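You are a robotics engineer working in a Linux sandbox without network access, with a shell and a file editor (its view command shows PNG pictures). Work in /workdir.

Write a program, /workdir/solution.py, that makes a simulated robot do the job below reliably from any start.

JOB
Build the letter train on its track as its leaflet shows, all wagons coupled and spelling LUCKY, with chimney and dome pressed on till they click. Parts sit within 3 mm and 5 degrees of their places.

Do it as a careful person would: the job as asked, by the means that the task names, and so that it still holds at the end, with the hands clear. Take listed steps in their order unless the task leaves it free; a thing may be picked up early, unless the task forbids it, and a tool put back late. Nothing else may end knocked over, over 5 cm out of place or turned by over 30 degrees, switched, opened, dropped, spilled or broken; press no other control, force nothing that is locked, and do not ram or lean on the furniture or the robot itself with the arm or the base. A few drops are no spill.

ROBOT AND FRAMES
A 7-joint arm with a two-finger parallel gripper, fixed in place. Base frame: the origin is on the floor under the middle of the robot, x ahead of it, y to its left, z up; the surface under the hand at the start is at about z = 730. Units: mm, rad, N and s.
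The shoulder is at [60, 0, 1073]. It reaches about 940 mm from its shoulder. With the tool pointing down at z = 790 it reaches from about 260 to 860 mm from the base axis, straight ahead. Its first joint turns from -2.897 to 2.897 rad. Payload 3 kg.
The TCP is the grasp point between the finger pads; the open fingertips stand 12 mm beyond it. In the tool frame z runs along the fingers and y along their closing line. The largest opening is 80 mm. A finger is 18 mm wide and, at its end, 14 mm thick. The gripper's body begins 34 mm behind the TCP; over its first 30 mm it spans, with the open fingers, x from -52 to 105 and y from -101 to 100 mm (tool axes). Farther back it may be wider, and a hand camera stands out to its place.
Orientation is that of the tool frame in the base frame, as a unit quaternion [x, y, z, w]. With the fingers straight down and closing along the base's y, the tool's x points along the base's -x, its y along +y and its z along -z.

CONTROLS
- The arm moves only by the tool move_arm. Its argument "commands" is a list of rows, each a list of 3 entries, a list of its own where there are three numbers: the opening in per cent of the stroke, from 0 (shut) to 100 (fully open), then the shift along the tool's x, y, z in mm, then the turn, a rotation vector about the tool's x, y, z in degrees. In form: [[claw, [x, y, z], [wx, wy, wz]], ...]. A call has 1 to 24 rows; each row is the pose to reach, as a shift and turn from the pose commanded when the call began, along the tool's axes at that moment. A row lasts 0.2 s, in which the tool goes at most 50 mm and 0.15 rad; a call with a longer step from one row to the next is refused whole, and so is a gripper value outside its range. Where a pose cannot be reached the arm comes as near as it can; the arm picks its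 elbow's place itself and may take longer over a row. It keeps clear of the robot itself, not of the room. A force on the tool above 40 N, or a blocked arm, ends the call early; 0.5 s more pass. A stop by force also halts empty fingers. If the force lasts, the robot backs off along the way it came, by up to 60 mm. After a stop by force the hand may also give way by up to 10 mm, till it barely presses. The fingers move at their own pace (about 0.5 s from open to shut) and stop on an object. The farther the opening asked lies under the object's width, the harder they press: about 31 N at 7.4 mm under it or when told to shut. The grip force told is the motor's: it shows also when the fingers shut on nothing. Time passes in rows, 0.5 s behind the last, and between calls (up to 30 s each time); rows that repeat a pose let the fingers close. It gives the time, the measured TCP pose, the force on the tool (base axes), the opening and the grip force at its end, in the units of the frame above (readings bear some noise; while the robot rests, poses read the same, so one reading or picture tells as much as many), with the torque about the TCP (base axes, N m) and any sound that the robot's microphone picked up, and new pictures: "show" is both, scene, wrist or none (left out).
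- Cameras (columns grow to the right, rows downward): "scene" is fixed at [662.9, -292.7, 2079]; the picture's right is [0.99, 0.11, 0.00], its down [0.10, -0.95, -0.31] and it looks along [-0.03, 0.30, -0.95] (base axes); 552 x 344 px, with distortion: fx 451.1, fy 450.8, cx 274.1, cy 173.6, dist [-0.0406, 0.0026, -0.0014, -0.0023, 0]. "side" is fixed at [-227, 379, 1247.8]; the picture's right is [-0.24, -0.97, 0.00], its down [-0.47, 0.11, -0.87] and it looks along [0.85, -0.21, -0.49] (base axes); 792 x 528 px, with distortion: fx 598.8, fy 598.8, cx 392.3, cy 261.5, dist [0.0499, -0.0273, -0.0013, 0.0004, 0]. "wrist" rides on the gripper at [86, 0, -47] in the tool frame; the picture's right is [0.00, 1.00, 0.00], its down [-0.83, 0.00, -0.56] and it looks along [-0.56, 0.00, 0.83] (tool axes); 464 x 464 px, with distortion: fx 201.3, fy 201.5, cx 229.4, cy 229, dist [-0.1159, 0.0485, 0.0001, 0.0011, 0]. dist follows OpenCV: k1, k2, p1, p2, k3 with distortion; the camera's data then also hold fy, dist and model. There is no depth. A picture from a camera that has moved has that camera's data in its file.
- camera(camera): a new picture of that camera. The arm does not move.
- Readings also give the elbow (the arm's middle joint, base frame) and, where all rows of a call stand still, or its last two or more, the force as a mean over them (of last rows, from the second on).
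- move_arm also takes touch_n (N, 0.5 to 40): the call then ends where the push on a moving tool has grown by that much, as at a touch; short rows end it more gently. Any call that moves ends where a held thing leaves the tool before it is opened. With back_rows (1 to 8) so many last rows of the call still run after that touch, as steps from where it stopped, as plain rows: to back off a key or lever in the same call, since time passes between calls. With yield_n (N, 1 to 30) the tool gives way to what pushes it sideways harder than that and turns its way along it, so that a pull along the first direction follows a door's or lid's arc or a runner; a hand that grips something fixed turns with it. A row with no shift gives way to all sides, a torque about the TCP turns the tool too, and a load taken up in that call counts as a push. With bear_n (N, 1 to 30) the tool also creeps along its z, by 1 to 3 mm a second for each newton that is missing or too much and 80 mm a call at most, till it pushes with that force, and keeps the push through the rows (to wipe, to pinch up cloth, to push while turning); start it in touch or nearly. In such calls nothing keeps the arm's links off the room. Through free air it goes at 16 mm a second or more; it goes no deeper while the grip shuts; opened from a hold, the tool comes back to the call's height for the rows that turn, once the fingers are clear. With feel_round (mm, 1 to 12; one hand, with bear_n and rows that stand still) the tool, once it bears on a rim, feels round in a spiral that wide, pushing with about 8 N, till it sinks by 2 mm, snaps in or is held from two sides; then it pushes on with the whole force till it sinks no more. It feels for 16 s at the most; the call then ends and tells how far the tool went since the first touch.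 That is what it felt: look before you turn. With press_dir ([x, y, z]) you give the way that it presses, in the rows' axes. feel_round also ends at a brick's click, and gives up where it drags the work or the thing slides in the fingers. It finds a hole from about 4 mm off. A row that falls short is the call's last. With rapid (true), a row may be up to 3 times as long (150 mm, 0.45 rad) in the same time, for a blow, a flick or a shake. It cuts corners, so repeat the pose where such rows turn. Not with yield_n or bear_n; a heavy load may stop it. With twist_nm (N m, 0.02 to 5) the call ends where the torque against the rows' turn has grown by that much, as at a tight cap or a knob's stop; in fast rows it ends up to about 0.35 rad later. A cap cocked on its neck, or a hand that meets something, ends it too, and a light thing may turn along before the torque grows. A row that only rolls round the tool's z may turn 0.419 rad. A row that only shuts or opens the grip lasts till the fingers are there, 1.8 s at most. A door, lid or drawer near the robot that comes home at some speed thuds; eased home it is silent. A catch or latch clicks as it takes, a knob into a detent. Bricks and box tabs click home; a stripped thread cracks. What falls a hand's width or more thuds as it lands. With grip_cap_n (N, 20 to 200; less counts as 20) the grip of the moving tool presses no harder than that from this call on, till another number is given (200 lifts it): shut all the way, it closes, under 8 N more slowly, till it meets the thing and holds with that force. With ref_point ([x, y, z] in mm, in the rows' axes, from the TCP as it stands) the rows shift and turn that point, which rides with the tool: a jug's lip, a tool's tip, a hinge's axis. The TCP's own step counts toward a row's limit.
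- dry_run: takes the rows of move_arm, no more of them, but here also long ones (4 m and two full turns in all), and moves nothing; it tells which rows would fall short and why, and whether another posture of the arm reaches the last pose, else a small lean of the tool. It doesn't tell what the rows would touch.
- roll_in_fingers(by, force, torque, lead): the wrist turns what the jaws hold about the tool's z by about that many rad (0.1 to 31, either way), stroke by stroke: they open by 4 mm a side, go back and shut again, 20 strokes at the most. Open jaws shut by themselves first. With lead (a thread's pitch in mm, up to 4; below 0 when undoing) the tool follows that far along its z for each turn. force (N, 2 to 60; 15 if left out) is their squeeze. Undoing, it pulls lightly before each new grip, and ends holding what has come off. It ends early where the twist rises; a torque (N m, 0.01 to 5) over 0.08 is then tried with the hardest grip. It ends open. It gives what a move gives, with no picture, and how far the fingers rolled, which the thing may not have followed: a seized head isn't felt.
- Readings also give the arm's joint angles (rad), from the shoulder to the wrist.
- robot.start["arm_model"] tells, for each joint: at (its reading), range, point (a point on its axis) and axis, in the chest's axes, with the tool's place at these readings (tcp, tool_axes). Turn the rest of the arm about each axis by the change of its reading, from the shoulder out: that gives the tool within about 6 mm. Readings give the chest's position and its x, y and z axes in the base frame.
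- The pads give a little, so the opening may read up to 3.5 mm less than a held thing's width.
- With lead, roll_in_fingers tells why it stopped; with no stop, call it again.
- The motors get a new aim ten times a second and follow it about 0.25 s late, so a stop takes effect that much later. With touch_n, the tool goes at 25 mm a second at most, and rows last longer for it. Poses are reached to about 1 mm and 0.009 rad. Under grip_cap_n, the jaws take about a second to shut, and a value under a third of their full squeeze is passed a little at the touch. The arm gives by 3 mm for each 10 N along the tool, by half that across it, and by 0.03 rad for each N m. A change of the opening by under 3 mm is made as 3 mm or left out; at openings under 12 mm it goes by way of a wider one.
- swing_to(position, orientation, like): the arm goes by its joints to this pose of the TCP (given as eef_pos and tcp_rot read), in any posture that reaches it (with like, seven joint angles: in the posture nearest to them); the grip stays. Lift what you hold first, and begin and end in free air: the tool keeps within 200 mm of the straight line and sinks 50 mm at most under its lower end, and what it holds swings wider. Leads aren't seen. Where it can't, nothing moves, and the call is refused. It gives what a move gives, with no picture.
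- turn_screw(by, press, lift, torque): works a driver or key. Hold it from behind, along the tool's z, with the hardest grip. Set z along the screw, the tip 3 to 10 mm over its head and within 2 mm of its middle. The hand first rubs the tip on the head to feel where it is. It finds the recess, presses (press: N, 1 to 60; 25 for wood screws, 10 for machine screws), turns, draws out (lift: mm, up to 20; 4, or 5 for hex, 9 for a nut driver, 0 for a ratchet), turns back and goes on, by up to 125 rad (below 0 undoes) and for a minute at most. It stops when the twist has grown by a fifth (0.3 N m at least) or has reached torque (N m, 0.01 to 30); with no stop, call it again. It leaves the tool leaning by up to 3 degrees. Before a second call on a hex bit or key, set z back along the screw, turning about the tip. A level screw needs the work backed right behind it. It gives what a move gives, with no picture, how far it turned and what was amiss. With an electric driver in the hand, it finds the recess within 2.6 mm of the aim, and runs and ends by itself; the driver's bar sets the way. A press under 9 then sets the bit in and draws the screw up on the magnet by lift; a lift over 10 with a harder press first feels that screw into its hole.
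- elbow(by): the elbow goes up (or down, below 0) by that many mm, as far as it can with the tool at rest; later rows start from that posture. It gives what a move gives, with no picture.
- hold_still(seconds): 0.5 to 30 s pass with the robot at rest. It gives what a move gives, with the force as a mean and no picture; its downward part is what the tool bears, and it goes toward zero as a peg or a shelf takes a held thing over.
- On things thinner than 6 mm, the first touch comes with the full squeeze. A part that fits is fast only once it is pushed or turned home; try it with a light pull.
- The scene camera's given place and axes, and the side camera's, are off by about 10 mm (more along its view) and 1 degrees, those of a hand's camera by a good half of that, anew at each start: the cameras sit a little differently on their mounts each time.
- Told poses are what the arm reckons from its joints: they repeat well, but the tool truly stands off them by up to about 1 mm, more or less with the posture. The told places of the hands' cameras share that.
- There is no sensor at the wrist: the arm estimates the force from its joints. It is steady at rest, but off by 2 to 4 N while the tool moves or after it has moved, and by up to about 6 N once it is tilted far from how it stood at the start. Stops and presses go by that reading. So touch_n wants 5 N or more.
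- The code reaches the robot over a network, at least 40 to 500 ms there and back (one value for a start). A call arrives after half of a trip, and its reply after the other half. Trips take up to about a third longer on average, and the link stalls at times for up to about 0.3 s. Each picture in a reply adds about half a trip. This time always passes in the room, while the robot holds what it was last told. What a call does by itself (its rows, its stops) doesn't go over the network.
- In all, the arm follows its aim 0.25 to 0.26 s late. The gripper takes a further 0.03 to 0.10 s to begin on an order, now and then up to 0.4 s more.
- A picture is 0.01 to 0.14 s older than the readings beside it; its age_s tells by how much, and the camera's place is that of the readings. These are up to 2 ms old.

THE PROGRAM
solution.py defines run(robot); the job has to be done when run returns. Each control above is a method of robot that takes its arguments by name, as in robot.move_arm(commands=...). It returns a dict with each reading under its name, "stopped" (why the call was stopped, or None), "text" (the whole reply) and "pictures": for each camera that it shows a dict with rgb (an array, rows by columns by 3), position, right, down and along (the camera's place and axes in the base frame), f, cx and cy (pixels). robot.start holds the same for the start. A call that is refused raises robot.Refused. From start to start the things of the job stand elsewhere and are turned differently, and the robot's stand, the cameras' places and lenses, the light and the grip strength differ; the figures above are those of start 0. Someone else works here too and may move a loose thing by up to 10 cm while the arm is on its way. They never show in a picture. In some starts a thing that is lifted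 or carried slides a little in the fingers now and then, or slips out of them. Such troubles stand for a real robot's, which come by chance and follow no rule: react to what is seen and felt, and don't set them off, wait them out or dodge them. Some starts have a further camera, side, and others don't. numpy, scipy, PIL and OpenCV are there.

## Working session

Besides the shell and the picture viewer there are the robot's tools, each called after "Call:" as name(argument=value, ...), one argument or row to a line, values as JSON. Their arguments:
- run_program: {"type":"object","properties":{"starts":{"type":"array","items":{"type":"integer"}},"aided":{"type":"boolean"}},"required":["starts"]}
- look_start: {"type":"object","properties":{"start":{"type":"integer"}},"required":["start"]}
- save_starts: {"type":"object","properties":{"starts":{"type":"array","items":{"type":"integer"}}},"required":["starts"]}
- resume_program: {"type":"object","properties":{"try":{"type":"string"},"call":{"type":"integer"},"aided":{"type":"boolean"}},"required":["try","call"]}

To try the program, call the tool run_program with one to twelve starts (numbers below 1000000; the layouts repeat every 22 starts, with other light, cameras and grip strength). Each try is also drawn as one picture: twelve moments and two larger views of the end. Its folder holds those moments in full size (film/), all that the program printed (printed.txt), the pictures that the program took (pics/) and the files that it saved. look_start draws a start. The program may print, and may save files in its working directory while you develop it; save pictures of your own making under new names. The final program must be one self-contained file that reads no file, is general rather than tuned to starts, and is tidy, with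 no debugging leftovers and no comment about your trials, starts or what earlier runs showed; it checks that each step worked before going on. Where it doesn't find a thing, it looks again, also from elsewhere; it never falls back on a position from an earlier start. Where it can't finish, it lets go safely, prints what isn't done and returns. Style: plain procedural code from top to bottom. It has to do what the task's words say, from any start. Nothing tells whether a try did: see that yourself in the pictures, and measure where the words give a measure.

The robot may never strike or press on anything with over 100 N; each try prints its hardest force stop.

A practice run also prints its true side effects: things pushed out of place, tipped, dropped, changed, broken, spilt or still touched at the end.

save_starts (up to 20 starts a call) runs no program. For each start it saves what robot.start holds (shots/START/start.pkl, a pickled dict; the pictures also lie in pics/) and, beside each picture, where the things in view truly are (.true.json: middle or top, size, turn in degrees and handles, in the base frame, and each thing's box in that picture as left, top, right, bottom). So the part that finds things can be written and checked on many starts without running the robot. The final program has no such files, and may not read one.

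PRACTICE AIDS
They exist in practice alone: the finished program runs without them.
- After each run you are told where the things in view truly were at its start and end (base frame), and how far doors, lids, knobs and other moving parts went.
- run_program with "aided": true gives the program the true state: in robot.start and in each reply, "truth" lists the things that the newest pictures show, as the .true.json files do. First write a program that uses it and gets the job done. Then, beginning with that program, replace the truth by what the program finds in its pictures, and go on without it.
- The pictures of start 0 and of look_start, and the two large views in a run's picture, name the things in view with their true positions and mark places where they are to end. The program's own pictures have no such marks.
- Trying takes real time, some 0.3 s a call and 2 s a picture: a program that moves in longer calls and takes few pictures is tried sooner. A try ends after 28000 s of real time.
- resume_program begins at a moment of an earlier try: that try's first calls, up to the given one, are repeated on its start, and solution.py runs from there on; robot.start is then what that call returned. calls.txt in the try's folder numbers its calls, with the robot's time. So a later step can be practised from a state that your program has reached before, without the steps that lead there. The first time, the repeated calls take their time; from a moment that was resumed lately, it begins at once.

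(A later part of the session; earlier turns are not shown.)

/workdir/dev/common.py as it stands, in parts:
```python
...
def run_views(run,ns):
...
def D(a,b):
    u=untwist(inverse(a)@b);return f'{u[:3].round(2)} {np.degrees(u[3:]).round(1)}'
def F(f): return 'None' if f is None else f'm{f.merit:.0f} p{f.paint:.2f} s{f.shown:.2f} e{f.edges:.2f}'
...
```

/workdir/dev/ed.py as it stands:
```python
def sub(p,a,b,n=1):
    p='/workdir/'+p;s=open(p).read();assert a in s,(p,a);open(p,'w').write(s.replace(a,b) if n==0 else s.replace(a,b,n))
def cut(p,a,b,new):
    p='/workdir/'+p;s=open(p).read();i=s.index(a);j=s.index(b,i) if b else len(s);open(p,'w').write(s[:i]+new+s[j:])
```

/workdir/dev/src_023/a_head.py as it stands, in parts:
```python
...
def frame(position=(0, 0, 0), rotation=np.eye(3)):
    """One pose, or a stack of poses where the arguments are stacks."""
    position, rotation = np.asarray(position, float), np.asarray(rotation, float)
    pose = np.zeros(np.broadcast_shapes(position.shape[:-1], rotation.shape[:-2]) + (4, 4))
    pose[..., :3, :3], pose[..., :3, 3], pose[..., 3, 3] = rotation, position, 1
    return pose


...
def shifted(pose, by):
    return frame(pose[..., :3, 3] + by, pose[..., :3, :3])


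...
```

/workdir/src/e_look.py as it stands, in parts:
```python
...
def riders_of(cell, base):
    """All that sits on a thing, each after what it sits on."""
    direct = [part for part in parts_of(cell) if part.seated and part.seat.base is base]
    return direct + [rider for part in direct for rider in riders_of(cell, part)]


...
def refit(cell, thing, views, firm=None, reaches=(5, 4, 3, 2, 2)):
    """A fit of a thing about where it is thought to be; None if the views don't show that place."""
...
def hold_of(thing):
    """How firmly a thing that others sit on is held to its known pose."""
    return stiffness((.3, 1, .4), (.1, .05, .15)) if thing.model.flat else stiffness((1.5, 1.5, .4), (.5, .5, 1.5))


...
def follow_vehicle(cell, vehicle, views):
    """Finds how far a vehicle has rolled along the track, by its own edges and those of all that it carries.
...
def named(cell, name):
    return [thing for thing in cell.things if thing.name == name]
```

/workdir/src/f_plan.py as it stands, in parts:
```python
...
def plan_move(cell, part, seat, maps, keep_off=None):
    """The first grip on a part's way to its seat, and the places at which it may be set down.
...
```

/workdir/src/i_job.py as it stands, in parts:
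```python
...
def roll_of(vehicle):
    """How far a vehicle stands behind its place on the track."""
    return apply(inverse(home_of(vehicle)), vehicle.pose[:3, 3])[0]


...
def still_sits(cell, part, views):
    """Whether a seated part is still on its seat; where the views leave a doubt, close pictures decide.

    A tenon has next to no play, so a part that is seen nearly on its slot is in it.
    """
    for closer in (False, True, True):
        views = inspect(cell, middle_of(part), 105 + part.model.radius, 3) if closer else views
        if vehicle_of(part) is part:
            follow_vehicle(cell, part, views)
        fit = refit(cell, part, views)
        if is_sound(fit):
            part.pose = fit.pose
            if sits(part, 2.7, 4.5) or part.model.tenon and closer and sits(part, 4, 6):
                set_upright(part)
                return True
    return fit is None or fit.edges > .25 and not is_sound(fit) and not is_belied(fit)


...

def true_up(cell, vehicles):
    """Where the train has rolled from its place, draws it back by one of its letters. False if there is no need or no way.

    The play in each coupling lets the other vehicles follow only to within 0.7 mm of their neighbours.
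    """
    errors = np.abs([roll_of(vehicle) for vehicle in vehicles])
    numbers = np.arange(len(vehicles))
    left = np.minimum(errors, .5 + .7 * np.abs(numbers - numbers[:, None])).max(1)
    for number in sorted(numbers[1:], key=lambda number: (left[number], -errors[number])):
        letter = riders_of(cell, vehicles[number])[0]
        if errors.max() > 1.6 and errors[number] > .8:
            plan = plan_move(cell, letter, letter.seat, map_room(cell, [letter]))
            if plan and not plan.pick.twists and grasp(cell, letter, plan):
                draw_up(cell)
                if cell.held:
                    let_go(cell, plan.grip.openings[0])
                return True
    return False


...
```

```bash
cd /workdir; cat dev/st.py dev/ed.py; cat src/c3_edges.py src/c4_find.py
```

```text
from common import *
import glob
def load(run,call=10**9):
    d='/workdir/runs/'+run;s=int(run.split('start')[1])%22
    c=pickle.load(open(d+'/cell.pkl','rb'));sh=[x for x in pickle.load(open(d+'/shots.pkl','rb')) if x['call']<=call][-1]
    st=pickle.load(open(f'/workdir/shots/{s}/start.pkl','rb'))
    cell=Bag(things=[Bag(name=n,model=M[n],pose=p,seated=False,last_seen=None,doubtful=False,latched=False,seat=None) for n,p in sh['things']],held=None,table=TABLE,arm=make_arm(st),hand=make_hand(),bench=c['bench'],shunned=[],models=M,clicked=False,lens=c['lens'],mount=sh['mount'],white=c['white'],opening=80);note(cell,st)
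    cell.tool=sh['tool'];cell.joints=solve_joints(cell.arm,cell.tool[None])[0][0]
    tr=cell.things[0]
    W=named(cell,'wagon');on=[w for w in W if w.pose is not None and abs(apply(inverse(tr.pose),w.pose[:3,3])[1])<5]
    on.sort(key=lambda w:apply(inverse(tr.pose),w.pose[:3,3])[0]);P=[w.pose for w in on]+[w.pose for w in W if not any(w is o for o in on)]
    steps=list_steps(cell)
    for w,p in zip(steps[1:6],P): w.pose=p
    for p in steps:
        p.seated=p.pose is not None and (p.seat.base.seat is None or p.seat.base.seated) and gap(p.pose,home_of(p))[0]<6
    return cell,steps
def sub(p,a,b,n=1):
    p='/workdir/'+p;s=open(p).read();assert a in s,(p,a);open(p,'w').write(s.replace(a,b) if n==0 else s.replace(a,b,n))
def cut(p,a,b,new):
    p='/workdir/'+p;s=open(p).read();i=s.index(a);j=s.index(b,i) if b else len(s);open(p,'w').write(s[:i]+new+s[j:])
def stiffness(shift, degrees):
    """How firmly a pose is known, from its likely error along and about the thing's own axes."""
    return np.diag(1 / np.r_[np.broadcast_to(shift, 3), np.radians(np.broadcast_to(degrees, 3))] ** 2)


def adjoint(pose):
    rotation, position = pose[:3, :3], pose[:3, 3]
    return np.block([[rotation, np.cross(position, rotation.T).T], [np.zeros((3, 3)), rotation]])


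def visible_edges(view, model, pose, others):
    """Indices of the model's edge points that the view shows, and which of them are on an outline."""
    edges, eye = model.edges, apply(inverse(pose), view.pose[:3, 3])
    toward = unit(eye - edges.points)
    left, right = (toward * edges.left).sum(1), (toward * edges.right).sum(1)
    outline = left * right < 0
    points = apply(inverse(view.pose) @ pose, edges.points)
    pixels = project(view, points)
    index = np.flatnonzero(np.where(edges.sharp, np.maximum(left, right) > .05, outline) & (points[:, 2] > 20)
                           & (pixels > 4).all(1) & (pixels < view.size - 5).all(1))
    index = index[~view.hidden[tuple(pixels[index].astype(int).T[::-1])]]
    for body, body_pose, slack in [(model, pose, .6)] + [(other.model, other.pose, 1.5) for other in others]:
        relative = inverse(body_pose) @ pose
        origin, targets = apply(relative, eye), apply(relative, edges.points[index])
        rays = unit(targets - origin)
        near = np.flatnonzero(length(np.cross(rays, body.middle - origin)) < body.radius)
        if len(near):
            index = np.delete(index, near[cast(body, origin, rays[near])[0] < length(targets[near] - origin) - slack])
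    return index, outline[index]


def match_edges(view, model, pose, index, reach):
    """Seeks the picture's edge across each edge point: its offset in pixels, and how the pose would move it."""
    seen = inverse(view.pose) @ pose
    local = model.edges.points[index]
    pixels = project(view, apply(seen, local))
    rates = np.stack([(project(view, apply(seen, local + .02 * axis)) - pixels) / .02 for axis in np.eye(3)], 2)
    along = (rates @ model.edges.tangents[index, :, None])[..., 0]
    span, along = length(along) * model.edges.share[index], unit(along)
    across = along[:, ::-1] * (-1, 1)
    offsets = np.arange(-reach - 1, reach + 1.01, .5)
    samples = pixels[:, None] + offsets[:, None] * across[:, None]
    profile = sum(look_up(view.image, samples + aside * along[:, None]) for aside in (-.8, 0, .8)) / 3
    slope = length(profile[:, 3:] - profile[:, :-3]) / 1.5
    offsets, middle = offsets[2:-3] + .25, slope[:, 1:-1]
    peaks = (middle >= slope[:, :-2]) & (middle > slope[:, 2:])
    best = (peaks * middle / (middle + 15) * np.exp(-.5 * (offsets / (.6 * reach)) ** 2)).argmax(1)
    rows = np.arange(len(best))
    before, peak, after = slope[rows, best], slope[rows, best + 1], slope[rows, best + 2]
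    offset = offsets[best] + .25 * (before - after) / np.minimum(before - 2 * peak + after, -1e-6)
    push = (across[:, None] @ rates)[:, 0]
    return Bag(offset=np.where(peaks[rows, best], offset, reach), rates=np.c_[push, np.cross(local, push)], span=span,
               clear=peaks[rows, best] * peak ** 2 / (peak ** 2 + 7 ** 2))


def edge_equations(view, model, pose, index, reach):
    """Normal equations for a small twist of the pose, allowing for the view's own small error."""
    match = match_edges(view, model, pose, index, reach)
    weight = 3 * match.clear * np.minimum(match.span / 2.5, 1) / (1 + (match.offset / (.4 * reach)) ** 2) ** 2
    matrix, vector = match.rates.T @ (match.rates * weight[:, None]), match.rates.T @ (weight * match.offset)
    lever = adjoint(inverse(pose) @ view.pose)
    soften = np.linalg.inv(np.eye(6) + matrix @ lever @ np.linalg.inv(stiffness(.12, .03)) @ lever.T)
    return soften @ matrix, soften @ vector, lever


def refine(model, pose, views, others=(), firm=None, reaches=(5, 4, 3, 2, 2)):
    """The pose that lays the model's edges on the pictures', held to the given pose by firm."""
    firm = stiffness(8, 20) if firm is None else firm
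    start, visible = pose, []
    for count, reach in enumerate(reaches):
        if count % 2 == 0:
            visible = [(view, visible_edges(view, model, pose, others)[0]) for view in views]
        matrix, vector = firm.copy(), -firm @ untwist(inverse(start) @ pose)
        for view, index in visible:
            if len(index) > 4:
                more_matrix, more_vector, _ = edge_equations(view, model, pose, index, reach)
                matrix, vector = matrix + more_matrix, vector + more_vector
        pose = pose @ twist(np.linalg.solve(matrix, vector))
    return pose


def edge_support(model, pose, views, others=()):
    """The length of edges found where the pose puts them, less a share of those missing; and the share found."""
    found, expected = 0, 1e-6
    for view in views:
        index, outline = visible_edges(view, model, pose, others)
        if len(index) > 4:
            match = match_edges(view, model, pose, index, 2)
            found += (match.span * match.clear * np.exp(-(match.offset / .8) ** 2)).sum()
            expected += (match.span * np.where(outline, 1, .6)).sum()
    return found - .35 * expected, found / expected


# ---------------------------------------------------------------- finding things

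PADS = np.array([(3, -44.6, 3.3), (3, 44.6, 3.3)])
LEVEL = stiffness((30, 30, .6), (.06, .06, 10))
ROTATIONS = Rotation.random(1500, random_state=1).as_matrix()
FLIPS = frame(rotation=[np.eye(3), *(turn(axis, angle) for axis in (X, Y, Z) for angle in (90, 180, 270)),
                        *(turn(axis, 180) for axis in (X + Y, X - Y))])


def placed(cell, *besides):
    """The things whose poses are known, other than the given ones."""
    return [thing for thing in cell.things if thing.pose is not None and not any(thing is one for one in besides)]


def prepare(cell, view):
    """Brings a picture of the hand camera in line with what is known of its mount and colour cast."""
    view.pose = view.told @ cell.mount
    tool = view.told @ inverse(cell.lens)
    hidden = np.zeros(view.image.shape[:2], np.uint8)
    draw_hulls(hidden, view, tool, [solid.corners for solid in hand_solids(view.width, 1)[:6]])
    palm = project(view, apply(inverse(view.pose) @ tool, grid([20], np.arange(-90, 91, 10), [-33])))
    cv2.fillPoly(hidden, [np.vstack([palm, view.size * (2, 2), view.size * (-1, 2)]).astype(np.int32)], 1)
    view.hidden = cv2.dilate(hidden, np.ones((5, 5))) > 0
    label_pixels(view, cell.white)
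    rays = rays_of(view, grid(np.arange(0, view.size[1], 4), np.arange(0, view.size[0], 4))[:, ::-1] + 1.5)
    for thing in placed(cell):
        if thing.model.paint in (BOARD, WOOD):
            seen = inverse(thing.pose) @ view.pose
            wooden = np.isfinite(cast(thing.model, seen[:3, 3], rays @ seen[:3, :3].T)[0]).astype(np.uint8)
            wooden = cv2.resize(cv2.erode(wooden.reshape(-1, (view.size[0] + 3) // 4), None), view.size)
            view.labels[(wooden > 0) & (view.labels == GREY)] = BLACK
    return view


def mount_from_pads(cell, views):
    """A first correction of the hand camera's mount, from where the dark pads of the open fingers show."""
    light = np.array([view.image.max(2) / np.percentile(view.image[380:].max(2), 80) for view in views])
    dark = cv2.morphologyEx((np.percentile(light, 85, axis=0) < .5).astype(np.uint8), cv2.MORPH_OPEN, np.ones((5, 5)))
    dark[:265], dark[390:] = 0, 0
    count, _, stats, centres = cv2.connectedComponentsWithStats(dark)
    if count < 3:
        return np.eye(4)
    centres = centres[1 + np.argsort(-stats[1:, cv2.CC_STAT_AREA])[:2]]
    centres, shift = centres[np.argsort(centres[:, 0])], np.zeros(3)
    pads = apply(inverse(cell.lens), PADS)
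    for _ in range(4):
        now = project(views[0], pads - shift).ravel()
        rates = np.stack([project(views[0], pads - shift - axis).ravel() - now for axis in np.eye(3)], 1)
        shift = shift + np.linalg.lstsq(rates, centres.ravel() - now, rcond=None)[0]
    return frame(shift) if length(shift) < 35 else np.eye(4)


def refine_mount(cell, views, reaches):
    """Fits the hand camera's mount and the poses of all things together."""
    things, first = placed(cell), cell.mount
    for count, reach in enumerate(reaches):
        if count % 2 == 0:
            visible = [(number, view, visible_edges(view, thing.model, thing.pose, placed(cell, thing))[0])
                       for number, thing in enumerate(things) for view in facing(views, thing.model, thing.pose, 8)]
        matrix, vector = np.zeros((6 + 6 * len(things),) * 2), np.zeros(6 + 6 * len(things))
        matrix[:6, :6] = stiffness(2, .6)
        vector[:6] = -matrix[:6, :6] @ untwist(inverse(first) @ cell.mount)
        for number, thing in enumerate(things):
            own = slice(6 + 6 * number, 12 + 6 * number)
            matrix[own, own] = LEVEL if thing.model.flat else stiffness(3, 6)
            if thing.model.flat:
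                vector[own] = -LEVEL @ untwist(inverse(levelled(thing.pose)) @ thing.pose)
        for number, view, index in visible:
            if len(index) > 4:
                more_matrix, more_vector, lever = edge_equations(view, things[number].model, things[number].pose, index, reach)
                link, own = np.c_[-lever, np.eye(6)], np.r_[0:6, 6 + 6 * number:12 + 6 * number]
                matrix[np.ix_(own, own)] += link.T @ more_matrix @ link
                vector[own] += link.T @ more_vector
        steps = twist(np.linalg.solve(matrix, vector).reshape(-1, 6))
        cell.mount = cell.mount @ steps[0]
        for thing, step in zip(things, steps[1:]):
            thing.pose = thing.pose @ step
        for view in views:
            view.pose = view.told @ cell.mount


def levelled(pose):
    return frame((*pose[:2, 3], TABLE), turn(Z, np.degrees(np.arctan2(pose[1, 0], pose[0, 0]))))


def facing(views, model, pose, count):
    """The views that show the most of a thing."""
    shown = []
    for view in views:
        points = apply(inverse(view.pose) @ pose, model.probes.points[::7])
        pixels = np.clip(project(view, points), 0, view.size - 1).astype(int)
        free = (pixels > 0).all(1) & (pixels < view.size - 1).all(1) & ~view.hidden[pixels[:, 1], pixels[:, 0]]
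        shown.append((free * (points[:, 2] > 20) / length(points)).mean())
    return [views[index] for index in np.argsort(shown)[::-1][:count] if shown[index] > .25 * max(shown) > 0]


def find_flat(model, views, guesses, others):
    """The best place for a flat thing near any of the guesses, and the share of it that the pictures bear out."""
    evidence = gather_evidence(views, model, others)
    poses, scores = climb(model, guesses, evidence, [(150, 15, 4), (40, 8, 2), (10, 4, 1), (5, 2, .5)])
    return poses[0], scores[0] / model.aspects.areas.max()


def level_poses(origin, xs, ys, headings):
    x, y, heading = grid(xs, ys, headings).T
    return origin @ frame(np.c_[x, y, 0 * x], turn(Z, heading))


def colour_peaks(model, evidence, bench, count):
    """Places over the bench at which the views agree on the model's main paint."""
    ranges = np.arange(-680, 620, 7), np.arange(-400, 200, 7), np.arange(7, 100, 12)
    points = apply(bench, grid(*ranges))
    votes, watchers = np.zeros(len(points)), 1
    for item in evidence:
        seen = apply(inverse(item.view.pose), points).astype(np.float32)
        says = read_evidence(item, seen, model.paint) * np.minimum(300 / length(seen), 1) ** 2
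        votes, watchers = votes + says, watchers + np.abs(says)
    votes = np.maximum(votes / watchers - .2, 0).reshape([len(values) for values in ranges])
    votes = ndimage.gaussian_filter(votes, .3 * model.radius / np.array([7, 7, 12]), mode="constant")
    peaks = np.flatnonzero((votes == ndimage.maximum_filter(votes, (5, 5, 9))) & (votes > max(.2 * votes.max(), .002)))
    return points[peaks[np.argsort(-votes.ravel()[peaks])[:count]]]


def distinct(model, poses, count):
    """The first of the poses that differ from one another."""
    kept = []
    for pose in poses:
        distances, angles = gap(pose @ model.twins, np.array(kept).reshape(-1, 1, 4, 4))
        if len(kept) < count and not ((distances < 7) & (angles < 20)).any():
            kept.append(pose)
    return kept


def judge(model, pose, views, others, evidence):
    """How well a pose explains the pictures: a merit to compare poses by, and the shares of paint and edges found."""
    area = rate(model, pose[None], evidence)[0]
    shown = rate(model, pose[None], [Bag(view=item.view, maps=np.abs(item.maps), offsets=item.offsets) for item in evidence])[0]
    gain, edges = edge_support(model, pose, views, others)
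    scale = sum(view.focal[0] / length(apply(pose, model.middle) - view.pose[:3, 3]) for view in views)
    return Bag(pose=pose, merit=area / 8 + gain / scale, paint=area / max(shown, 1), edges=edges, gain=gain,
               shown=shown / model.aspects.areas.mean())


def best_fit(model, poses, views, others, evidence, **options):
    fits = [judge(model, refine(model, pose, views, others, **options), views, others, evidence) for pose in poses]
    return max(fits, key=lambda fit: fit.merit)


def polish(model, fit, views, others, evidence):
    """Where the paint fits but the edges don't, as beside a shadow, tries many poses close by."""
    random = np.random.default_rng(0)
    for _ in range(4):
        if fit.edges > .6 or fit.paint < .4:
            break
        flips = frame(rotation=[np.eye(3), turn(Z, 90), turn(X, 180), turn(X + Y, 180)])[random.integers(4, size=12)]
        steps = twist(random.normal(size=(12, 6)) * (2, 2, 2, .2, .2, .2)) @ flips
        poses = off_table(model, fit.pose @ frame(model.middle) @ steps @ frame(-model.middle))
        other = best_fit(model, poses, views, others, evidence, reaches=(10, 8, 6, 4, 3, 2, 2))
        fit = max(fit, other, key=lambda fit: fit.merit)
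    return fit


def search_near(model, place, views, others, evidence):
    """The best pose of a part near a place, however it is turned."""
    views = facing(views, model, frame(place - model.middle), 6)
    evidence = [item for item in evidence if any(item.view is view for view in views)]
    if not views:
        return None
    rotations = np.vstack([ROTATIONS[:300 if model.round else None], turn(Z, np.arange(0, 360, 10))])
    poses = frame(place, rotations) @ frame(-model.middle)
    poses = climb(model, poses, evidence[:4], [(200, 4, 8), (60, 3, 8), (30, 2, 5)])[0]
    flipped = poses[0] @ frame(model.middle) @ FLIPS @ frame(-model.middle)
    poses = np.vstack([distinct(model, poses, 8), flipped])
    poses, scores = climb(model, poses, evidence, [(20, 3, 6), (20, 2, 4), (12, 1, 3), (12, .7, 2)])
    fit = best_fit(model, distinct(model, poses[scores >= scores[0] - .2 * abs(scores[0])], 5), views, others, evidence)
    upright = frame(apply(fit.pose, model.middle), levelled(fit.pose)[:3, :3]) @ frame(-model.middle)
    grounded = [frame((*upright[:2, 3], height), upright[:3, :3]) for height in (TABLE - model.low[2], TABLE + BOARD_TOP)]
    fit = best_fit(model, [fit.pose, fit.pose @ frame(rotation=turn(Z, 180)), *grounded], views, others, evidence)
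    return polish(model, fit, views, others, evidence)


def search(cell, thing, views, tries=3):
    """The best fit of a part anywhere on the bench, among the pixels that no other thing explains."""
    others = placed(cell, thing)
    evidence = gather_evidence(views, thing.model, others)
    fits = [search_near(thing.model, place, views, others, evidence)
            for place in colour_peaks(thing.model, evidence, cell.bench, tries)]
    heights = map_heights(cell, 4, [thing])
    resting = [fit for fit in fits if fit and headroom(heights, fit.pose[None], thing.model.probes.points)[0] < 8]
    return max(resting, key=lambda fit: fit.merit, default=None)
```

```bash
cd /workdir/dev; cat common.py pv.py | head -70
```

```text
import sys,pickle,glob,time,os,json
SRC='/workdir/src/'
for _f in sorted(glob.glob(SRC+'[a-z]*.py')): exec(compile(open(_f).read(),_f,'exec'),globals())
sys.path.insert(0,'/workdir/dev');from mont import mont
np.set_printoptions(suppress=True,linewidth=200,precision=2)
NAMES={'display track':'track','engine chassis':'chassis','engine boiler':'boiler','engine cab':'cab','cab roof':'roof','train wagon':'wagon','red letter':'L','orange letter':'U','yellow letter':'C','green letter':'K','purple letter':'Y','engine chimney':'chimney'}
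SURV={int(f.split('start')[1].split('/')[0]):f for f in sorted(glob.glob('/workdir/runs/00[78]_*/survey.pkl'))}
SURV=dict(sorted(SURV.items()))
M=make_models()
def load(s):
    d=pickle.load(open(SURV[s],'rb'));V=[]
    for x in d['views']:
        v=make_view(x['p']);v.tool=x['tool'];v.width=x['width'];V.append(v)
    return V,d['start']
def true_pose(t):
    m=M[NAMES[t['name']]];R=turn(Z,t['yaw']);return frame(np.array(t['centre'])-R@m.middle,R)
COL=np.array([(128,128,128),(40,90,130),(90,160,220),(255,255,150),(0,0,0),(0,0,255),(0,128,255),(0,230,255),(0,170,0),(255,80,0),(180,0,140),(255,255,255),(255,0,255)],np.uint8)
def canvas(lo,hi,n=900):
    im=np.full((n,n,3),255,np.uint8);lo=np.array(lo,float);hi=np.array(hi,float)
    f=lambda p:(((np.asarray(p)-lo)/(hi-lo)*(1,-1)+(0,1))*n).astype(int)
    for g in np.arange(-3,3,.5):
        x,y=f((g,g));cv2.line(im,(int(x),0),(int(x),n),(220,220,220));cv2.line(im,(0,int(y)),(n,int(y)),(220,220,220));cv2.putText(im,str(g),(int(x),n-5),0,.4,(0,0,0));cv2.putText(im,str(g),(0,int(y)),0,.4,(0,0,0))
    def put(P,c):
        for p in f(P): cv2.circle(im,(int(p[0]),int(p[1])),1,[int(a) for a in c],-1)
    return im,put
def run_views(run,ns):
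    run=run if os.path.isdir(run) else glob.glob(f'/workdir/runs/{run}')[0]
    fs=sorted([f for f in glob.glob(run+'/pics/*_wrist.png') if not os.path.basename(f).startswith('000_')],key=lambda f:int(os.path.basename(f).split('_')[0]))
    shots={s['n']:s for s in pickle.load(open(run+'/shots.pkl','rb'))};st=pickle.load(open(run+'/cell.pkl','rb'))
    s=shots[ns[-1]]
    cell=Bag(things=[Bag(name=a,model=M[a],pose=p,seated=False,doubtful=False,last_seen=None,seat=None) for a,p in s['things'] if a],mount=s['mount'] if ns[-1]>20 else st['mount'],white=st['white'],bench=st['bench'],lens=st['lens'],held=None,table=TABLE,models=M,shunned=[],hand=make_hand())
    cell.arm=make_arm(pickle.load(open(f"/workdir/shots/{int(run.split('start')[1])%22}/start.pkl",'rb')))
    V=[]
    for n in ns:
        j=json.load(open(fs[n-1][:-3]+'json'));j['rgb']=cv2.imread(fs[n-1])[...,::-1].copy();v=make_view(j);v.raw=j['rgb'];v.width=shots[n]['width'];v.tool=shots[n]['tool'];V.append(prepare(cell,v))
    return cell,V
def D(a,b):
    u=untwist(inverse(a)@b);return f'{u[:3].round(2)} {np.degrees(u[3:]).round(1)}'
def F(f): return 'None' if f is None else f'm{f.merit:.0f} p{f.paint:.2f} s{f.shown:.2f} e{f.edges:.2f}'
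def resurvey(run,n=15):
    cell,V=run_views(run,list(range(1,n+1)))
    cell.things=[Bag(name=a,model=M[a],pose=None,seated=False,doubtful=False,last_seen=None,seat=None) for a in ["track", "engine board", "letter board", "leaflet", "chassis", "cab", "L", "boiler", "K",*["wagon"] * 5, "Y", "C", "dome", "U", "roof", "chimney"]]
    cell.mount=np.eye(4);cell.mount=mount_from_pads(cell,V)
    ok=find_furniture(cell,[prepare(cell,v) for v in V]);refine_mount(cell,V,(5,4,3,3,2,2))
    return cell,[prepare(cell,v) for v in V],ok
# usage: pv.py RUNDIR n1 n2 ... [-o overlay] [-z zoom crop] [-l labels] [-t NAME crop round that thing] -> /tmp/v.png
from common import *
rd=sys.argv[1]; ns=[int(a) for a in sys.argv[2:] if a.isdigit()]
rd=rd if os.path.isdir(rd) else glob.glob(f'/workdir/runs/{rd}')[0]
ims=[];A=sys.argv
for n in ns:
    cell,(v,)=run_views(rd,[n]);k=3 if '-z' in A or '-t' in A else 1
    im=cv2.resize(v.raw[...,::-1],None,fx=k,fy=k,interpolation=cv2.INTER_CUBIC)
    if '-o' in A:
        T=placed(cell)
        for t in T:
            idx,_=visible_edges(v,t.model,t.pose,[o for o in T if o is not t])
            for p in project(v,apply(inverse(v.pose)@t.pose,t.model.edges.points[idx])): cv2.circle(im,tuple(((p+.5)*k-.5).round().astype(int).tolist()),0 if k==1 else 1,(255,255,0),-1)
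    lab=cv2.resize(COL[v.labels],None,fx=k,fy=k,interpolation=cv2.INTER_NEAREST)
    for x in [im]+[lab]*('-l' in A):
        if '-t' in A:
            t=named(cell,A[A.index('-t')+1])[0];c=project(v,apply(inverse(v.pose),middle_of(t)));a,b=np.clip(c-70,0,324).astype(int)*3;x=x[b:b+420,a:a+420]
        elif k==3: x=x[165*3:375*3,125*3:335*3]
        x=x.copy();cv2.putText(x,str(n),(5,20),0,.7,(255,255,255),2);ims.append(x)
c=min(len(ims),2 if '-z' in A or ('-l' in A and '-t' not in A) else 3)
while len(ims)%c: ims.append(ims[0]*0)
cv2.imwrite('/tmp/v.png',np.vstack([np.hstack(ims[i:i+c]) for i in range(0,len(ims),c)]))
```

```bash
cd /workdir/dev; cat > r1.py <<'E'
from common import *
for run,sets in (('032_start382',[range(214,222),range(240,248),range(248,251),range(251,254),range(259,267),range(267,270),range(270,273)]),):
  for ns in sets:
    cell,V=run_views('/workdir/runs/'+run,list(ns))
    ch,b=named(cell,'chassis')[0],named(cell,'boiler')[0]
    seat=ch.pose@frame((-20,0,27.7))
    for lift in (0,5,10):
      b.pose=shifted(seat,Z*lift)
      free=refit(cell,b,V);held=refit(cell,b,V,hold_of(b))
      print(ns,lift,'free',F(free),D(seat,free.pose),'| held',F(held),D(seat,held.pose))
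E
python r1.py
```

```text
range(214, 222) 0 free m38 p0.98 s0.06 e0.57 [4.84 0.57 1.88] [-1.2 -4.1  4.2] | held m30 p0.96 s0.07 e0.48 [ 1.72 -0.87  0.1 ] [-0.2 -0.3  0.8]
range(214, 222) 5 free m18 p0.78 s0.14 e0.14 [-1.06 -0.04  3.13] [ 3.2 -1.  -2. ] | held m13 p0.74 s0.14 e0.17 [-0.11  0.33  5.1 ] [ 0.  -0.  -0.9]
range(214, 222) 10 free m15 p0.72 s0.14 e0.22 [ 0.48 -0.26 10.05] [ 0.6 -1.3  0.6] | held m10 p0.69 s0.14 e0.19 [-0.21 -0.38 10.08] [ 0.2 -0.1 -0.2]
range(240, 248) 0 free m41 p0.95 s0.07 e0.62 [-0.16 -2.31  0.34] [-6.   0.1  0.2] | held m35 p0.96 s0.06 e0.56 [-0.62 -0.74  0.35] [-0.1  0.3  0.1]
range(240, 248) 5 free m52 p0.91 s0.11 e0.62 [0.14 0.58 1.55] [ 3.4 -0.4  0.4] | held m22 p0.93 s0.11 e0.22 [1.41 0.27 3.97] [ 0.4 -0.4  1. ]
range(240, 248) 10 free m6 p0.58 s0.12 e0.22 [-0.03  0.48 11.25] [ 0.4  2.  -0.9] | held m8 p0.70 s0.12 e0.19 [ 0.81 -0.12 10.42] [-0.   0.1 -0.2]
range(248, 251) 0 free m202 p0.90 s0.51 e0.66 [ 0.94 -0.19  0.82] [-0.5  0.   0.2] | held m199 p0.90 s0.51 e0.65 [ 0.62 -0.41  0.46] [-0.2  0.2  0. ]
range(248, 251) 5 free m175 p0.89 s0.54 e0.55 [0.7  0.89 1.16] [ 6.6 -1.  -1.5] | held m126 p0.94 s0.52 e0.24 [ 1.08 -0.67  4.53] [-0.5 -0.4 -0.8]
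range(248, 251) 10 free m117 p0.84 s0.56 e0.24 [ 1.13 -0.77 10.09] [-0.2  0.7  0.1] | held m116 p0.84 s0.56 e0.24 [ 1.2  -0.8   9.96] [ 0.   0.2 -0.1]
range(251, 254) 0 free m200 p0.91 s0.50 e0.65 [ 0.56 -0.47  0.66] [-0.3  0.3  0.1] | held m198 p0.90 s0.50 e0.64 [ 0.38 -0.62  0.4 ] [-0.   0.3 -0. ]
range(251, 254) 5 free m188 p0.88 s0.52 e0.67 [0.57 1.06 1.08] [ 6.3 -0.2 -0.3] | held m124 p0.94 s0.52 e0.23 [ 0.97 -0.77  4.44] [-0.4 -0.3 -0.7]
range(251, 254) 10 free m113 p0.85 s0.55 e0.22 [ 1.04 -1.16  9.84] [0.1 0.3 0.1] | held m112 p0.84 s0.56 e0.22 [ 1.18 -0.98 10.  ] [0.1 0.1 0.2]
range(259, 267) 0 free m51 p0.95 s0.07 e0.71 [ 1.44 -0.37  0.58] [-1.9 -0.3  0.5] | held m47 p0.95 s0.07 e0.64 [ 0.68 -0.51  0.03] [-0.6  0.   0.1]
range(259, 267) 5 free m36 p0.97 s0.14 e0.28 [-4.41 -5.67  1.02] [-2.7  2.2 -3.7] | held m28 p0.91 s0.14 e0.25 [ 0.41 -0.86  4.9 ] [-0.3 -0.2 -1. ]
range(259, 267) 10 free m19 p0.74 s0.13 e0.24 [-1.77 -1.49  8.43] [ 1.7  1.6 -2.2] | held m13 p0.72 s0.13 e0.22 [ 0.21 -0.16 10.03] [ 0.2  0.4 -0.7]
range(267, 270) 0 free m202 p0.90 s0.50 e0.66 [ 0.2  -0.9   0.28] [-0.5 -0.2  0. ] | held m202 p0.90 s0.50 e0.66 [ 0.03 -0.93  0.14] [-0.2 -0.1 -0.1]
range(267, 270) 5 free m175 p0.88 s0.52 e0.59 [0.18 0.46 0.73] [ 6.5 -1.2 -0.8] | held m128 p0.94 s0.51 e0.26 [ 0.61 -0.85  4.39] [-0.5 -0.5 -0.6]
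range(267, 270) 10 free m120 p0.85 s0.56 e0.23 [-0.1  -1.77  8.92] [ 0.7  0.3 -1.3] | held m114 p0.83 s0.57 e0.22 [ 0.61 -0.89  9.87] [ 0.1  0.1 -0.5]
range(270, 273) 0 free m200 p0.90 s0.50 e0.65 [ 0.37 -0.64  0.33] [-0.4 -0.1  0.1] | held m200 p0.90 s0.50 e0.65 [ 0.21 -0.7   0.18] [-0.1  0.   0. ]
range(270, 273) 5 free m162 p0.89 s0.53 e0.47 [-0.23 -0.09  0.55] [ 7.4 -1.2 -2.4] | held m137 p0.94 s0.52 e0.29 [ 0.69 -1.12  4.52] [-0.5 -0.3 -0.3]
range(270, 273) 10 free m106 p0.83 s0.49 e0.25 [ 0.22 -1.93  8.92] [ 0.7  0.5 -0.2] | held m97 p0.82 s0.50 e0.23 [ 0.76 -1.2   9.75] [-0.1  0.1  0.1]
```

```bash
cd /workdir/dev; python - <<'E'
from ed import *
sub('src/i_job.py','''            follow_vehicle(cell, part, views)
        fit = refit(cell, part, views)
''','''            follow_vehicle(cell, part, views)
        else:
            part.pose = part.seat.base.pose @ part.seat.offset
        fit = refit(cell, part, views)
''')
cut('src/i_job.py','def true_up','            plan = plan_move(cell, letter','''def true_up(cell, vehicles):
    """Where a vehicle has rolled from its place, draws it back by the nearest letter. False if there is no need or no way.

    The farther away that letter is, the more of the pull is lost in the play of the couplings.
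    """
    errors = np.abs([roll_of(vehicle) for vehicle in vehicles])
    couplings = np.abs(np.arange(len(vehicles)) - errors.argmax())
    for number in 1 + np.argsort(couplings[1:]):
        letter = riders_of(cell, vehicles[number])[0]
        if errors.max() > 1.6 + .4 * couplings[number] and errors[number] > .8:
''')
E
cd ..; cat src/a_head.py src/d_arm.py
```

```text
"""Builds the letter train on its track.

Every thing on the table is found by fitting a solid model to the hand camera's
pictures. Each part is then gripped, seated and checked, in the leaflet's order.
Lengths are in mm, and poses are 4 x 4 matrices in the base frame.
"""
from itertools import combinations, product
from types import SimpleNamespace as Bag

import cv2
import numpy as np
from scipy import ndimage
from scipy.spatial import ConvexHull, KDTree
from scipy.spatial.transform import Rotation

X, Y, Z = np.eye(3)
TABLE = 730.0
BOARD_TOP = 17.0
DECK = 21.5
PAINTS = "table board wood pale black red orange yellow green blue purple".split()
GREY, BOARD, WOOD, PALE, BLACK, RED, ORANGE, YELLOW, GREEN, BLUE, PURPLE, UNKNOWN = range(12)


# ---------------------------------------------------------------- frames

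def unit(v):
    v = np.asarray(v, float)
    return v / np.maximum(np.linalg.norm(v, axis=-1, keepdims=True), 1e-12)


def length(v):
    return np.linalg.norm(v, axis=-1)


def frame(position=(0, 0, 0), rotation=np.eye(3)):
    """One pose, or a stack of poses where the arguments are stacks."""
    position, rotation = np.asarray(position, float), np.asarray(rotation, float)
    pose = np.zeros(np.broadcast_shapes(position.shape[:-1], rotation.shape[:-2]) + (4, 4))
    pose[..., :3, :3], pose[..., :3, 3], pose[..., 3, 3] = rotation, position, 1
    return pose


def rotation_of(vector):
    vector = np.array(vector, float)
    return Rotation.from_rotvec(vector.reshape(-1, 3)).as_matrix().reshape(vector.shape + (3,))


def vector_of(rotation):
    vectors = Rotation.from_matrix(np.array(rotation).reshape(-1, 3, 3)).as_rotvec()
    return vectors.reshape(rotation.shape[:-1])


def turn(axis, degrees):
    return rotation_of(np.radians(degrees)[..., None] * unit(axis))


def twist(step):
    return frame(step[..., :3], rotation_of(step[..., 3:]))


def untwist(pose):
    return np.concatenate([pose[..., :3, 3], vector_of(pose[..., :3, :3])], -1)


def inverse(pose):
    back = np.swapaxes(pose[..., :3, :3], -1, -2)
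    return frame(-(back @ pose[..., :3, 3:])[..., 0], back)


def apply(pose, points):
    points = np.asarray(points, float)
    moved = np.atleast_2d(points) @ np.swapaxes(pose[..., :3, :3], -1, -2) + pose[..., None, :3, 3]
    return moved[..., 0, :] if points.ndim == 1 else moved


def shifted(pose, by):
    return frame(pose[..., :3, 3] + by, pose[..., :3, :3])


def gap(a, b):
    """Distance and angle in degrees between poses."""
    trace = (a[..., :3, :3] * b[..., :3, :3]).sum((-1, -2))
    return length(a[..., :3, 3] - b[..., :3, 3]), np.degrees(np.arccos(np.clip((trace - 1) / 2, -1, 1)))


def grid(*ranges):
    return np.stack(np.meshgrid(*ranges, indexing="ij"), -1).reshape(-1, len(ranges)).astype(float)


# ---------------------------------------------------------------- the arm and the room it has

MAP_CORNER, MAP_CELL, MAP_SIZE = np.array([-1000., -1200.]), 1.25, 1920


def make_arm(start):
    model = start["arm_model"]
    chest = frame(start["chest position"], np.array(start["chest axes"]).T)
    points = apply(chest, model["point"])
    tool = chest @ frame(model["tcp"], Rotation.from_matrix(np.array(model["tool_axes"]).T).as_matrix())
    return Bag(at=np.array(model["at"]), limits=np.array(model["range"]).T, points=points, tool=tool,
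               axes=unit(np.array(model["axis"]) @ chest[:3, :3].T), shoulder=points[0])


def forward(arm, joints):
    """For rows of joint angles: the tool's poses, how each joint would move it, and the wrist's centre."""
    link, points, axes = frame(np.zeros((len(joints), 3))), [], []
    for point, axis, change in zip(arm.points, arm.axes, (joints - arm.at).T):
        points.append(apply(link, point))
        axes.append(link[:, :3, :3] @ axis)
        swing = rotation_of(change[:, None] * axis)
        link = link @ frame(point - swing @ point, swing)
    tools, points, axes = link @ arm.tool, np.stack(points, 1), np.stack(axes, 1)
    return tools, np.concatenate([np.cross(axes, tools[:, None, :3, 3] - points) / 300, axes], 2), points[:, 5]


def converge(arm, goals, joints):
    """Joint angles for a stack of tool poses, found from a guess; and a strain that is inf where there are none."""
    low, high = arm.limits
    damping = np.diag([1e-4, 1e-4, .1, 1e-4, .005, 1e-4, 1e-4])
    for _ in range(20):
        tools, rates, _ = forward(arm, joints)
        miss = np.c_[(goals[:, :3, 3] - tools[:, :3, 3]) / 300,
                     vector_of(goals[:, :3, :3] @ np.swapaxes(tools[:, :3, :3], 1, 2))]
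        step = np.linalg.solve(rates @ np.swapaxes(rates, 1, 2) + damping, rates @ miss[..., None])[..., 0]
        joints = joints + step / np.maximum(np.abs(step).max(1, keepdims=True) / .5, 1)
        joints[:, 3] = np.maximum(joints[:, 3], .62)
    joints[:, 6] = (joints[:, 6] - low[6]) % (2 * np.pi) + low[6]
    spare = np.minimum(joints - low, high - joints).min(1)
    strain = (4 * np.maximum(1 - joints[:, 3], 0) + 4 * np.maximum(.4 - spare, 0) + 1.5 * np.abs(joints[:, 2])
              + np.interp(np.abs(joints[:, 4]), (0, 2, 2.9), (0, .6, 5)) + 2 * np.maximum(.3 - np.abs(joints[:, 5]), 0))
    return joints, np.where((length(miss) < .003) & (spare > .1), strain, np.inf)


def solve_joints(arm, goals):
    """Elbow-up joint angles for a stack of tool poses, and their strain."""
    wrists = goals[:, :3, 3] - 207 * goals[:, :3, 2] - arm.shoulder
    bearing = np.arctan2(wrists[:, 1], wrists[:, 0])
    local = rotation_of(-bearing[:, None] * Z) @ goals[:, :3, :3]
    spin = np.arctan2(local[:, 1, 0] + local[:, 0, 1], local[:, 1, 1] - local[:, 0, 0])
    roll = np.arctan2(local[:, 1, 2], -local[:, :, 2] @ unit((1, 0, .55)))
    guess = np.tile([0, .4, 0, 1.7, 0, 1.04, 0], (len(goals), 1))
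    guess[:, 0], guess[:, 6] = bearing, spin
    joints, strain = converge(arm, goals, guess)
    again = np.flatnonzero((strain > 1) & (goals[:, 2, 2] > -.94))
    guess[:, 4], guess[:, 5], guess[:, 6] = roll, .6, spin - .8 * roll
    other, other_strain = converge(arm, goals[again], guess[again])
    better = other_strain < strain[again]
    joints[again[better]], strain[again[better]] = other[better], other_strain[better]
    return joints, strain


def hand_solids(opening, margin=0.0):
    """Both fingers and the gripper's body in the tool frame."""
    solids = []
    for side in (-1, 1):
        def section(inner, outer, half, z):
            return rect(-half - margin, half + margin, side * (opening / 2 + inner - margin),
                        side * (opening / 2 + outer + margin), z)
        solids += [loft([section(0, 14, 9, 12), section(0, 14, 9, -6)]),
                   loft([section(5, 15, 9, -6), section(12, 27, 10.5, -24)]),
                   loft([section(5, 27, 10.5, -24), section(5, 27, 10.5, -34)])]
    return solids + [box(-19 - margin, 19 + margin, -103 - margin, 103 + margin, -130, -34 + margin)]


def make_hand():
    """Points on one finger, and on all that rides above the fingers."""
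    z, across, deep = grid((12, 9, 5, 1, -3, -6, -10, -15, -20, -24, -34), np.linspace(-1, 1, 5), np.linspace(0, 1, 4)).T
    half, inner, outer = (np.interp(z, (-24, -7, -6), sizes) for sizes in ((10.5, 9, 9), (12, 5, 0), (27, 15, 14)))
    finger = np.c_[across * half, inner + deep * (outer - inner), z]
    body = join("pale", hand_solids(0, 3)[6:] + [
        box(-56, -20, -20, 20, -88, -40), box(20, 70, -12, 12, -105, -60), box(68, 110, -22, 22, -90, -34),
        lathe((0, 0, 0), Z, [(-290, 55), (-100, 50)])])
    near, far = sample_skin(body, 7).points, sample_skin(body, 18).points
    return Bag(finger=finger, body=np.vstack([near[near[:, 2] > -62], far[far[:, 2] <= -62]]))


def hand_points(cell, opening):
    finger = cell.hand.finger + Y * opening / 2
    return np.vstack([finger, finger * (1, -1, 1), cell.hand.body])


def map_cells(points):
    cells = np.clip(((points[..., :2] - MAP_CORNER) / MAP_CELL).astype(int), 0, MAP_SIZE - 1)
    return cells[..., 0], cells[..., 1]


def map_heights(cell, margin, without=()):
    """The height of whatever stands within margin of each place."""
    heights = np.full((MAP_SIZE, MAP_SIZE), cell.table, np.float32)
    for thing in cell.things:
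        if thing.pose is not None and thing is not cell.held and not any(thing is other for other in without):
            points = apply(thing.pose, thing.model.skin.points)
            np.maximum.at(heights, map_cells(points), points[:, 2].astype(np.float32))
    cv2.circle(heights, [int(index) for index in map_cells(cell.arm.shoulder)[::-1]], int(150 / MAP_CELL), 1300, -1)
    size = 2 * round(margin / MAP_CELL) + 1
    return cv2.dilate(heights, cv2.getStructuringElement(cv2.MORPH_ELLIPSE, (size, size)))


def headroom(heights, poses, points):
    """How far the lowest of the points stays above the map, for each of a stack of poses."""
    rooms = [np.zeros(0)]
    for first in range(0, len(poses), 200):
        moved = apply(poses[first:first + 200], points)
        rooms.append((moved[..., 2] - heights[map_cells(moved)]).min(1))
    return np.concatenate(rooms)


def lose(thing):
    thing.last_seen, thing.pose, thing.seated = apply(thing.pose, thing.model.middle), None, False


def note(cell, reply):
    cell.reply, cell.joints, cell.width = reply, np.array(reply["joint angles"]), reply["width"]
    cell.tool = frame(reply["eef_pos"], Rotation.from_quat(reply["tcp_rot"]).as_matrix())
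    cell.clicked |= any(sound in reply["text"] for sound in ("snap", "click"))
    if cell.held and cell.width < 4:
        lose(cell.held)
        cell.held = None
    if cell.held:
        cell.held.pose = cell.tool @ cell.in_hand


def follow(cell, poses, **options):
    """Moves the tool through the poses, one to a row. False if the move was cut short."""
    origin, held = cell.tool, cell.held
    for first in range(0, len(poses), 24):
        stretch = np.array(poses[first:first + 24])
        rows = [[cell.opening * 1.25, step[:3].tolist(), np.degrees(step[3:]).tolist()]
                for step in untwist(inverse(origin) @ stretch)]
        note(cell, cell.robot.move_arm(commands=rows, **options))
        origin = stretch[-1]
        if cell.reply["stopped"] or cell.held is not held or gap(origin, cell.tool)[0] > 12:
            return False
    return True


def line(start, end, stride):
    """Poses at even steps on the straight way from start to end."""
    distance, angle = gap(start, end)
    count = int(max(distance / stride, angle / min(stride, 7))) + 1
    shares = np.arange(1, count + 1)[:, None] / count
    swing = vector_of(start[:3, :3].T @ end[:3, :3])
    return frame(start[:3, 3] + shares * (end[:3, 3] - start[:3, 3]), start[:3, :3] @ rotation_of(shares * swing))


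def glide(cell, goal, stride=20, **options):
    return follow(cell, line(cell.tool, goal, stride), **options)


def set_opening(cell, opening):
    if opening != cell.opening:
        cell.opening = opening
        follow(cell, [cell.tool])


def open_wide(cell):
    """Opens the fingers fully, after rising clear of all that they would sweep."""
    if cell.opening != 80:
        swept = np.vstack([hand_points(cell, opening) for opening in np.linspace(cell.width, 80, 4)])
        lack = 6 - headroom(map_heights(cell, 6), cell.tool[None], swept)[0]
        if lack > 0:
            glide(cell, shifted(cell.tool, Z * lack), 10)
        set_opening(cell, 80)


def thin_out(poses, stride):
    """As few of the closely spaced poses as rows of that length allow."""
    kept = [poses[0]]
    for pose, following in zip(poses[1:], poses[2:]):
        distance, angle = gap(kept[-1], following)
        if distance > stride or angle > stride / 5.6:
            kept.append(pose)
    return kept[1:] + [poses[-1]]


def carried_points(cell):
    """Points on the hand and on what it holds, in the tool frame."""
    load = [apply(cell.in_hand, cell.held.model.probes.points)] if cell.held else []
    return np.vstack([hand_points(cell, cell.width)] + load)


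def route(cell, goal, joints):
    """Poses from here to goal: straight up, across as low as there is room, and straight down.

    A load goes more slowly and with room to slide, but is raised only where it must be. It is kept well within reach,
    in the lane between the train and the table's near edge.
    """
    heights, points = map_heights(cell, 9), carried_points(cell)
    stride, room, slope = (30, 20, 1.5) if cell.held else (42, 9, 0)
    shares = np.linspace(0, 1, 16 + int(np.abs(joints - cell.joints) @ (70, 70, 70, 55, 35, 35, 30)))[:, None]
    way = forward(cell.arm, cell.joints + shares * (joints - cell.joints))[0]
    misses = untwist(inverse(way[[0, -1]]) @ (cell.tool, goal))
    way = way @ twist(misses[0] + shares * (misses[1] - misses[0]))
    inward = (cell.arm.shoulder - way[:, :3, 3]) * (1, 1, 0)
    ways = [shifted(way, bow * unit(inward) * np.sin(np.pi * shares)) for bow in (0, 50, 110)]
    for way in ways if cell.held else ():
        ramp = np.minimum(shares, 1 - shares) * (gap(cell.tool, goal)[0] + 4 * gap(cell.tool, goal)[1]) * 1.5
        places = apply(inverse(cell.bench), way[:, :3, 3])[:, :2]
        lane = np.clip(places, (places[[0, -1], 0].min() - 40, -180), (places[[0, -1], 0].max() + 40, -85))
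        way[:, :3, 3] += np.clip(lane - places, -ramp, ramp) @ cell.bench[:3, :2].T
        beyond = length((way[:, :3, 3] - cell.arm.shoulder)[:, :2])[:, None] - 750
        way[:, :3, 3] += np.clip(beyond, 0, ramp) * unit(inward)
    needs = [way[:, 2, 3] + room - headroom(heights, way, points) for way in ways]
    best = np.argmin([need.max() + 20 * bow for bow, need in enumerate(needs)])
    across, short = ways[best], needs[best] > way[:, 2, 3]
    if not short.any():
        return thin_out(across, stride) + [goal]
    distances, angles = gap(across[:-1], across[1:])
    covered = np.r_[0, np.cumsum(distances + angles)]
    dips = slope * np.maximum(np.abs(covered[:, None] - covered[short]) - 25, 0)
    across[:, 2, 3] = np.maximum(across[:, 2, 3], (needs[best][short] - dips).max(1))
    across = np.vstack([across[:1], *(line(one, other, 10) for one, other in zip(across, across[1:]))])
    return [*line(cell.tool, across[0], 30), across[0], *thin_out(across, stride), across[-1], *line(across[-1], goal, 30), goal]


def turn_joints(cell, joints):
    """Takes the arm to these joint angles, in short swings. False if the robot finds no way."""
    for way in np.linspace(cell.joints, joints, 2 + int(np.abs(joints - cell.joints)[:4].max() / .8))[1:]:
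        pose = forward(cell.arm, way[None])[0][0]
        try:
            note(cell, cell.robot.swing_to(position=pose[:3, 3].tolist(), like=way.tolist(),
                                           orientation=Rotation.from_matrix(pose[:3, :3]).as_quat().tolist()))
        except cell.robot.Refused:
            return False
    return True


def swing(cell, goal, joints):
    """Goes high up, and by the joints to above goal, so that the arm takes about that posture.

    If the forearm is caught behind the post on the robot's stand, it is raised and brought round on the inside.
    """
    glide(cell, shifted(cell.tool, Z * max(TABLE + 260 - cell.tool[2, 3], 1)))
    above = shifted(goal, Z * max(TABLE + 260 - goal[2, 3], 1))
    (end,), (strain,) = converge(cell.arm, above[None], joints[None])
    if np.isfinite(strain) and not turn_joints(cell, end) and cell.joints[1] < -.3 and not cell.held:
        pivot = frame(cell.arm.shoulder)
        follow(cell, pivot @ frame(rotation=turn(Z, np.arange(3, 22, 3))) @ inverse(pivot) @ cell.tool)
        raised = np.r_[cell.joints[:3], 1.1, cell.joints[4:]]
        for way in (raised, np.r_[.6, -.6, 0, 1.3, 0, end[5:]], np.r_[.6, end[1:]], end):
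            turn_joints(cell, way)


def travel(cell, goal, joints):
    """Takes the tool to goal, by way of a swing where the arm's posture is in the way. True if it gets there."""
    held = cell.held
    for attempt in range(2):
        if attempt or cell.joints[1] < 0:
            swing(cell, goal, joints)
        follow(cell, route(cell, goal, joints))
        if cell.held is not held or length(cell.reply["contact_force"]) > 20:
            return False
        if gap(cell.tool, goal)[0] < 5 and gap(cell.tool, goal)[1] < 2:
            return True
    return False


def settle(cell, goal, point, within, away=Z):
    """Brings a point that rides with the tool to within that distance of where goal puts it.

    The joints stick a little, so each correction comes in by the same small loop.
    """
    aside = unit(np.cross(Z, goal[:3, 3] - cell.arm.shoulder))
    loop = [shifted(goal, by * away + out * aside) for by, out in ((9, 2), (9, 2), (7, 0), (3.5, 0), (0, 0))]
    for _ in range(5):
        follow(cell, loop)
        if length(np.cross(apply(cell.tool, point) - apply(goal, point), away)) < within and gap(cell.tool, goal)[1] < .8:
            break
```

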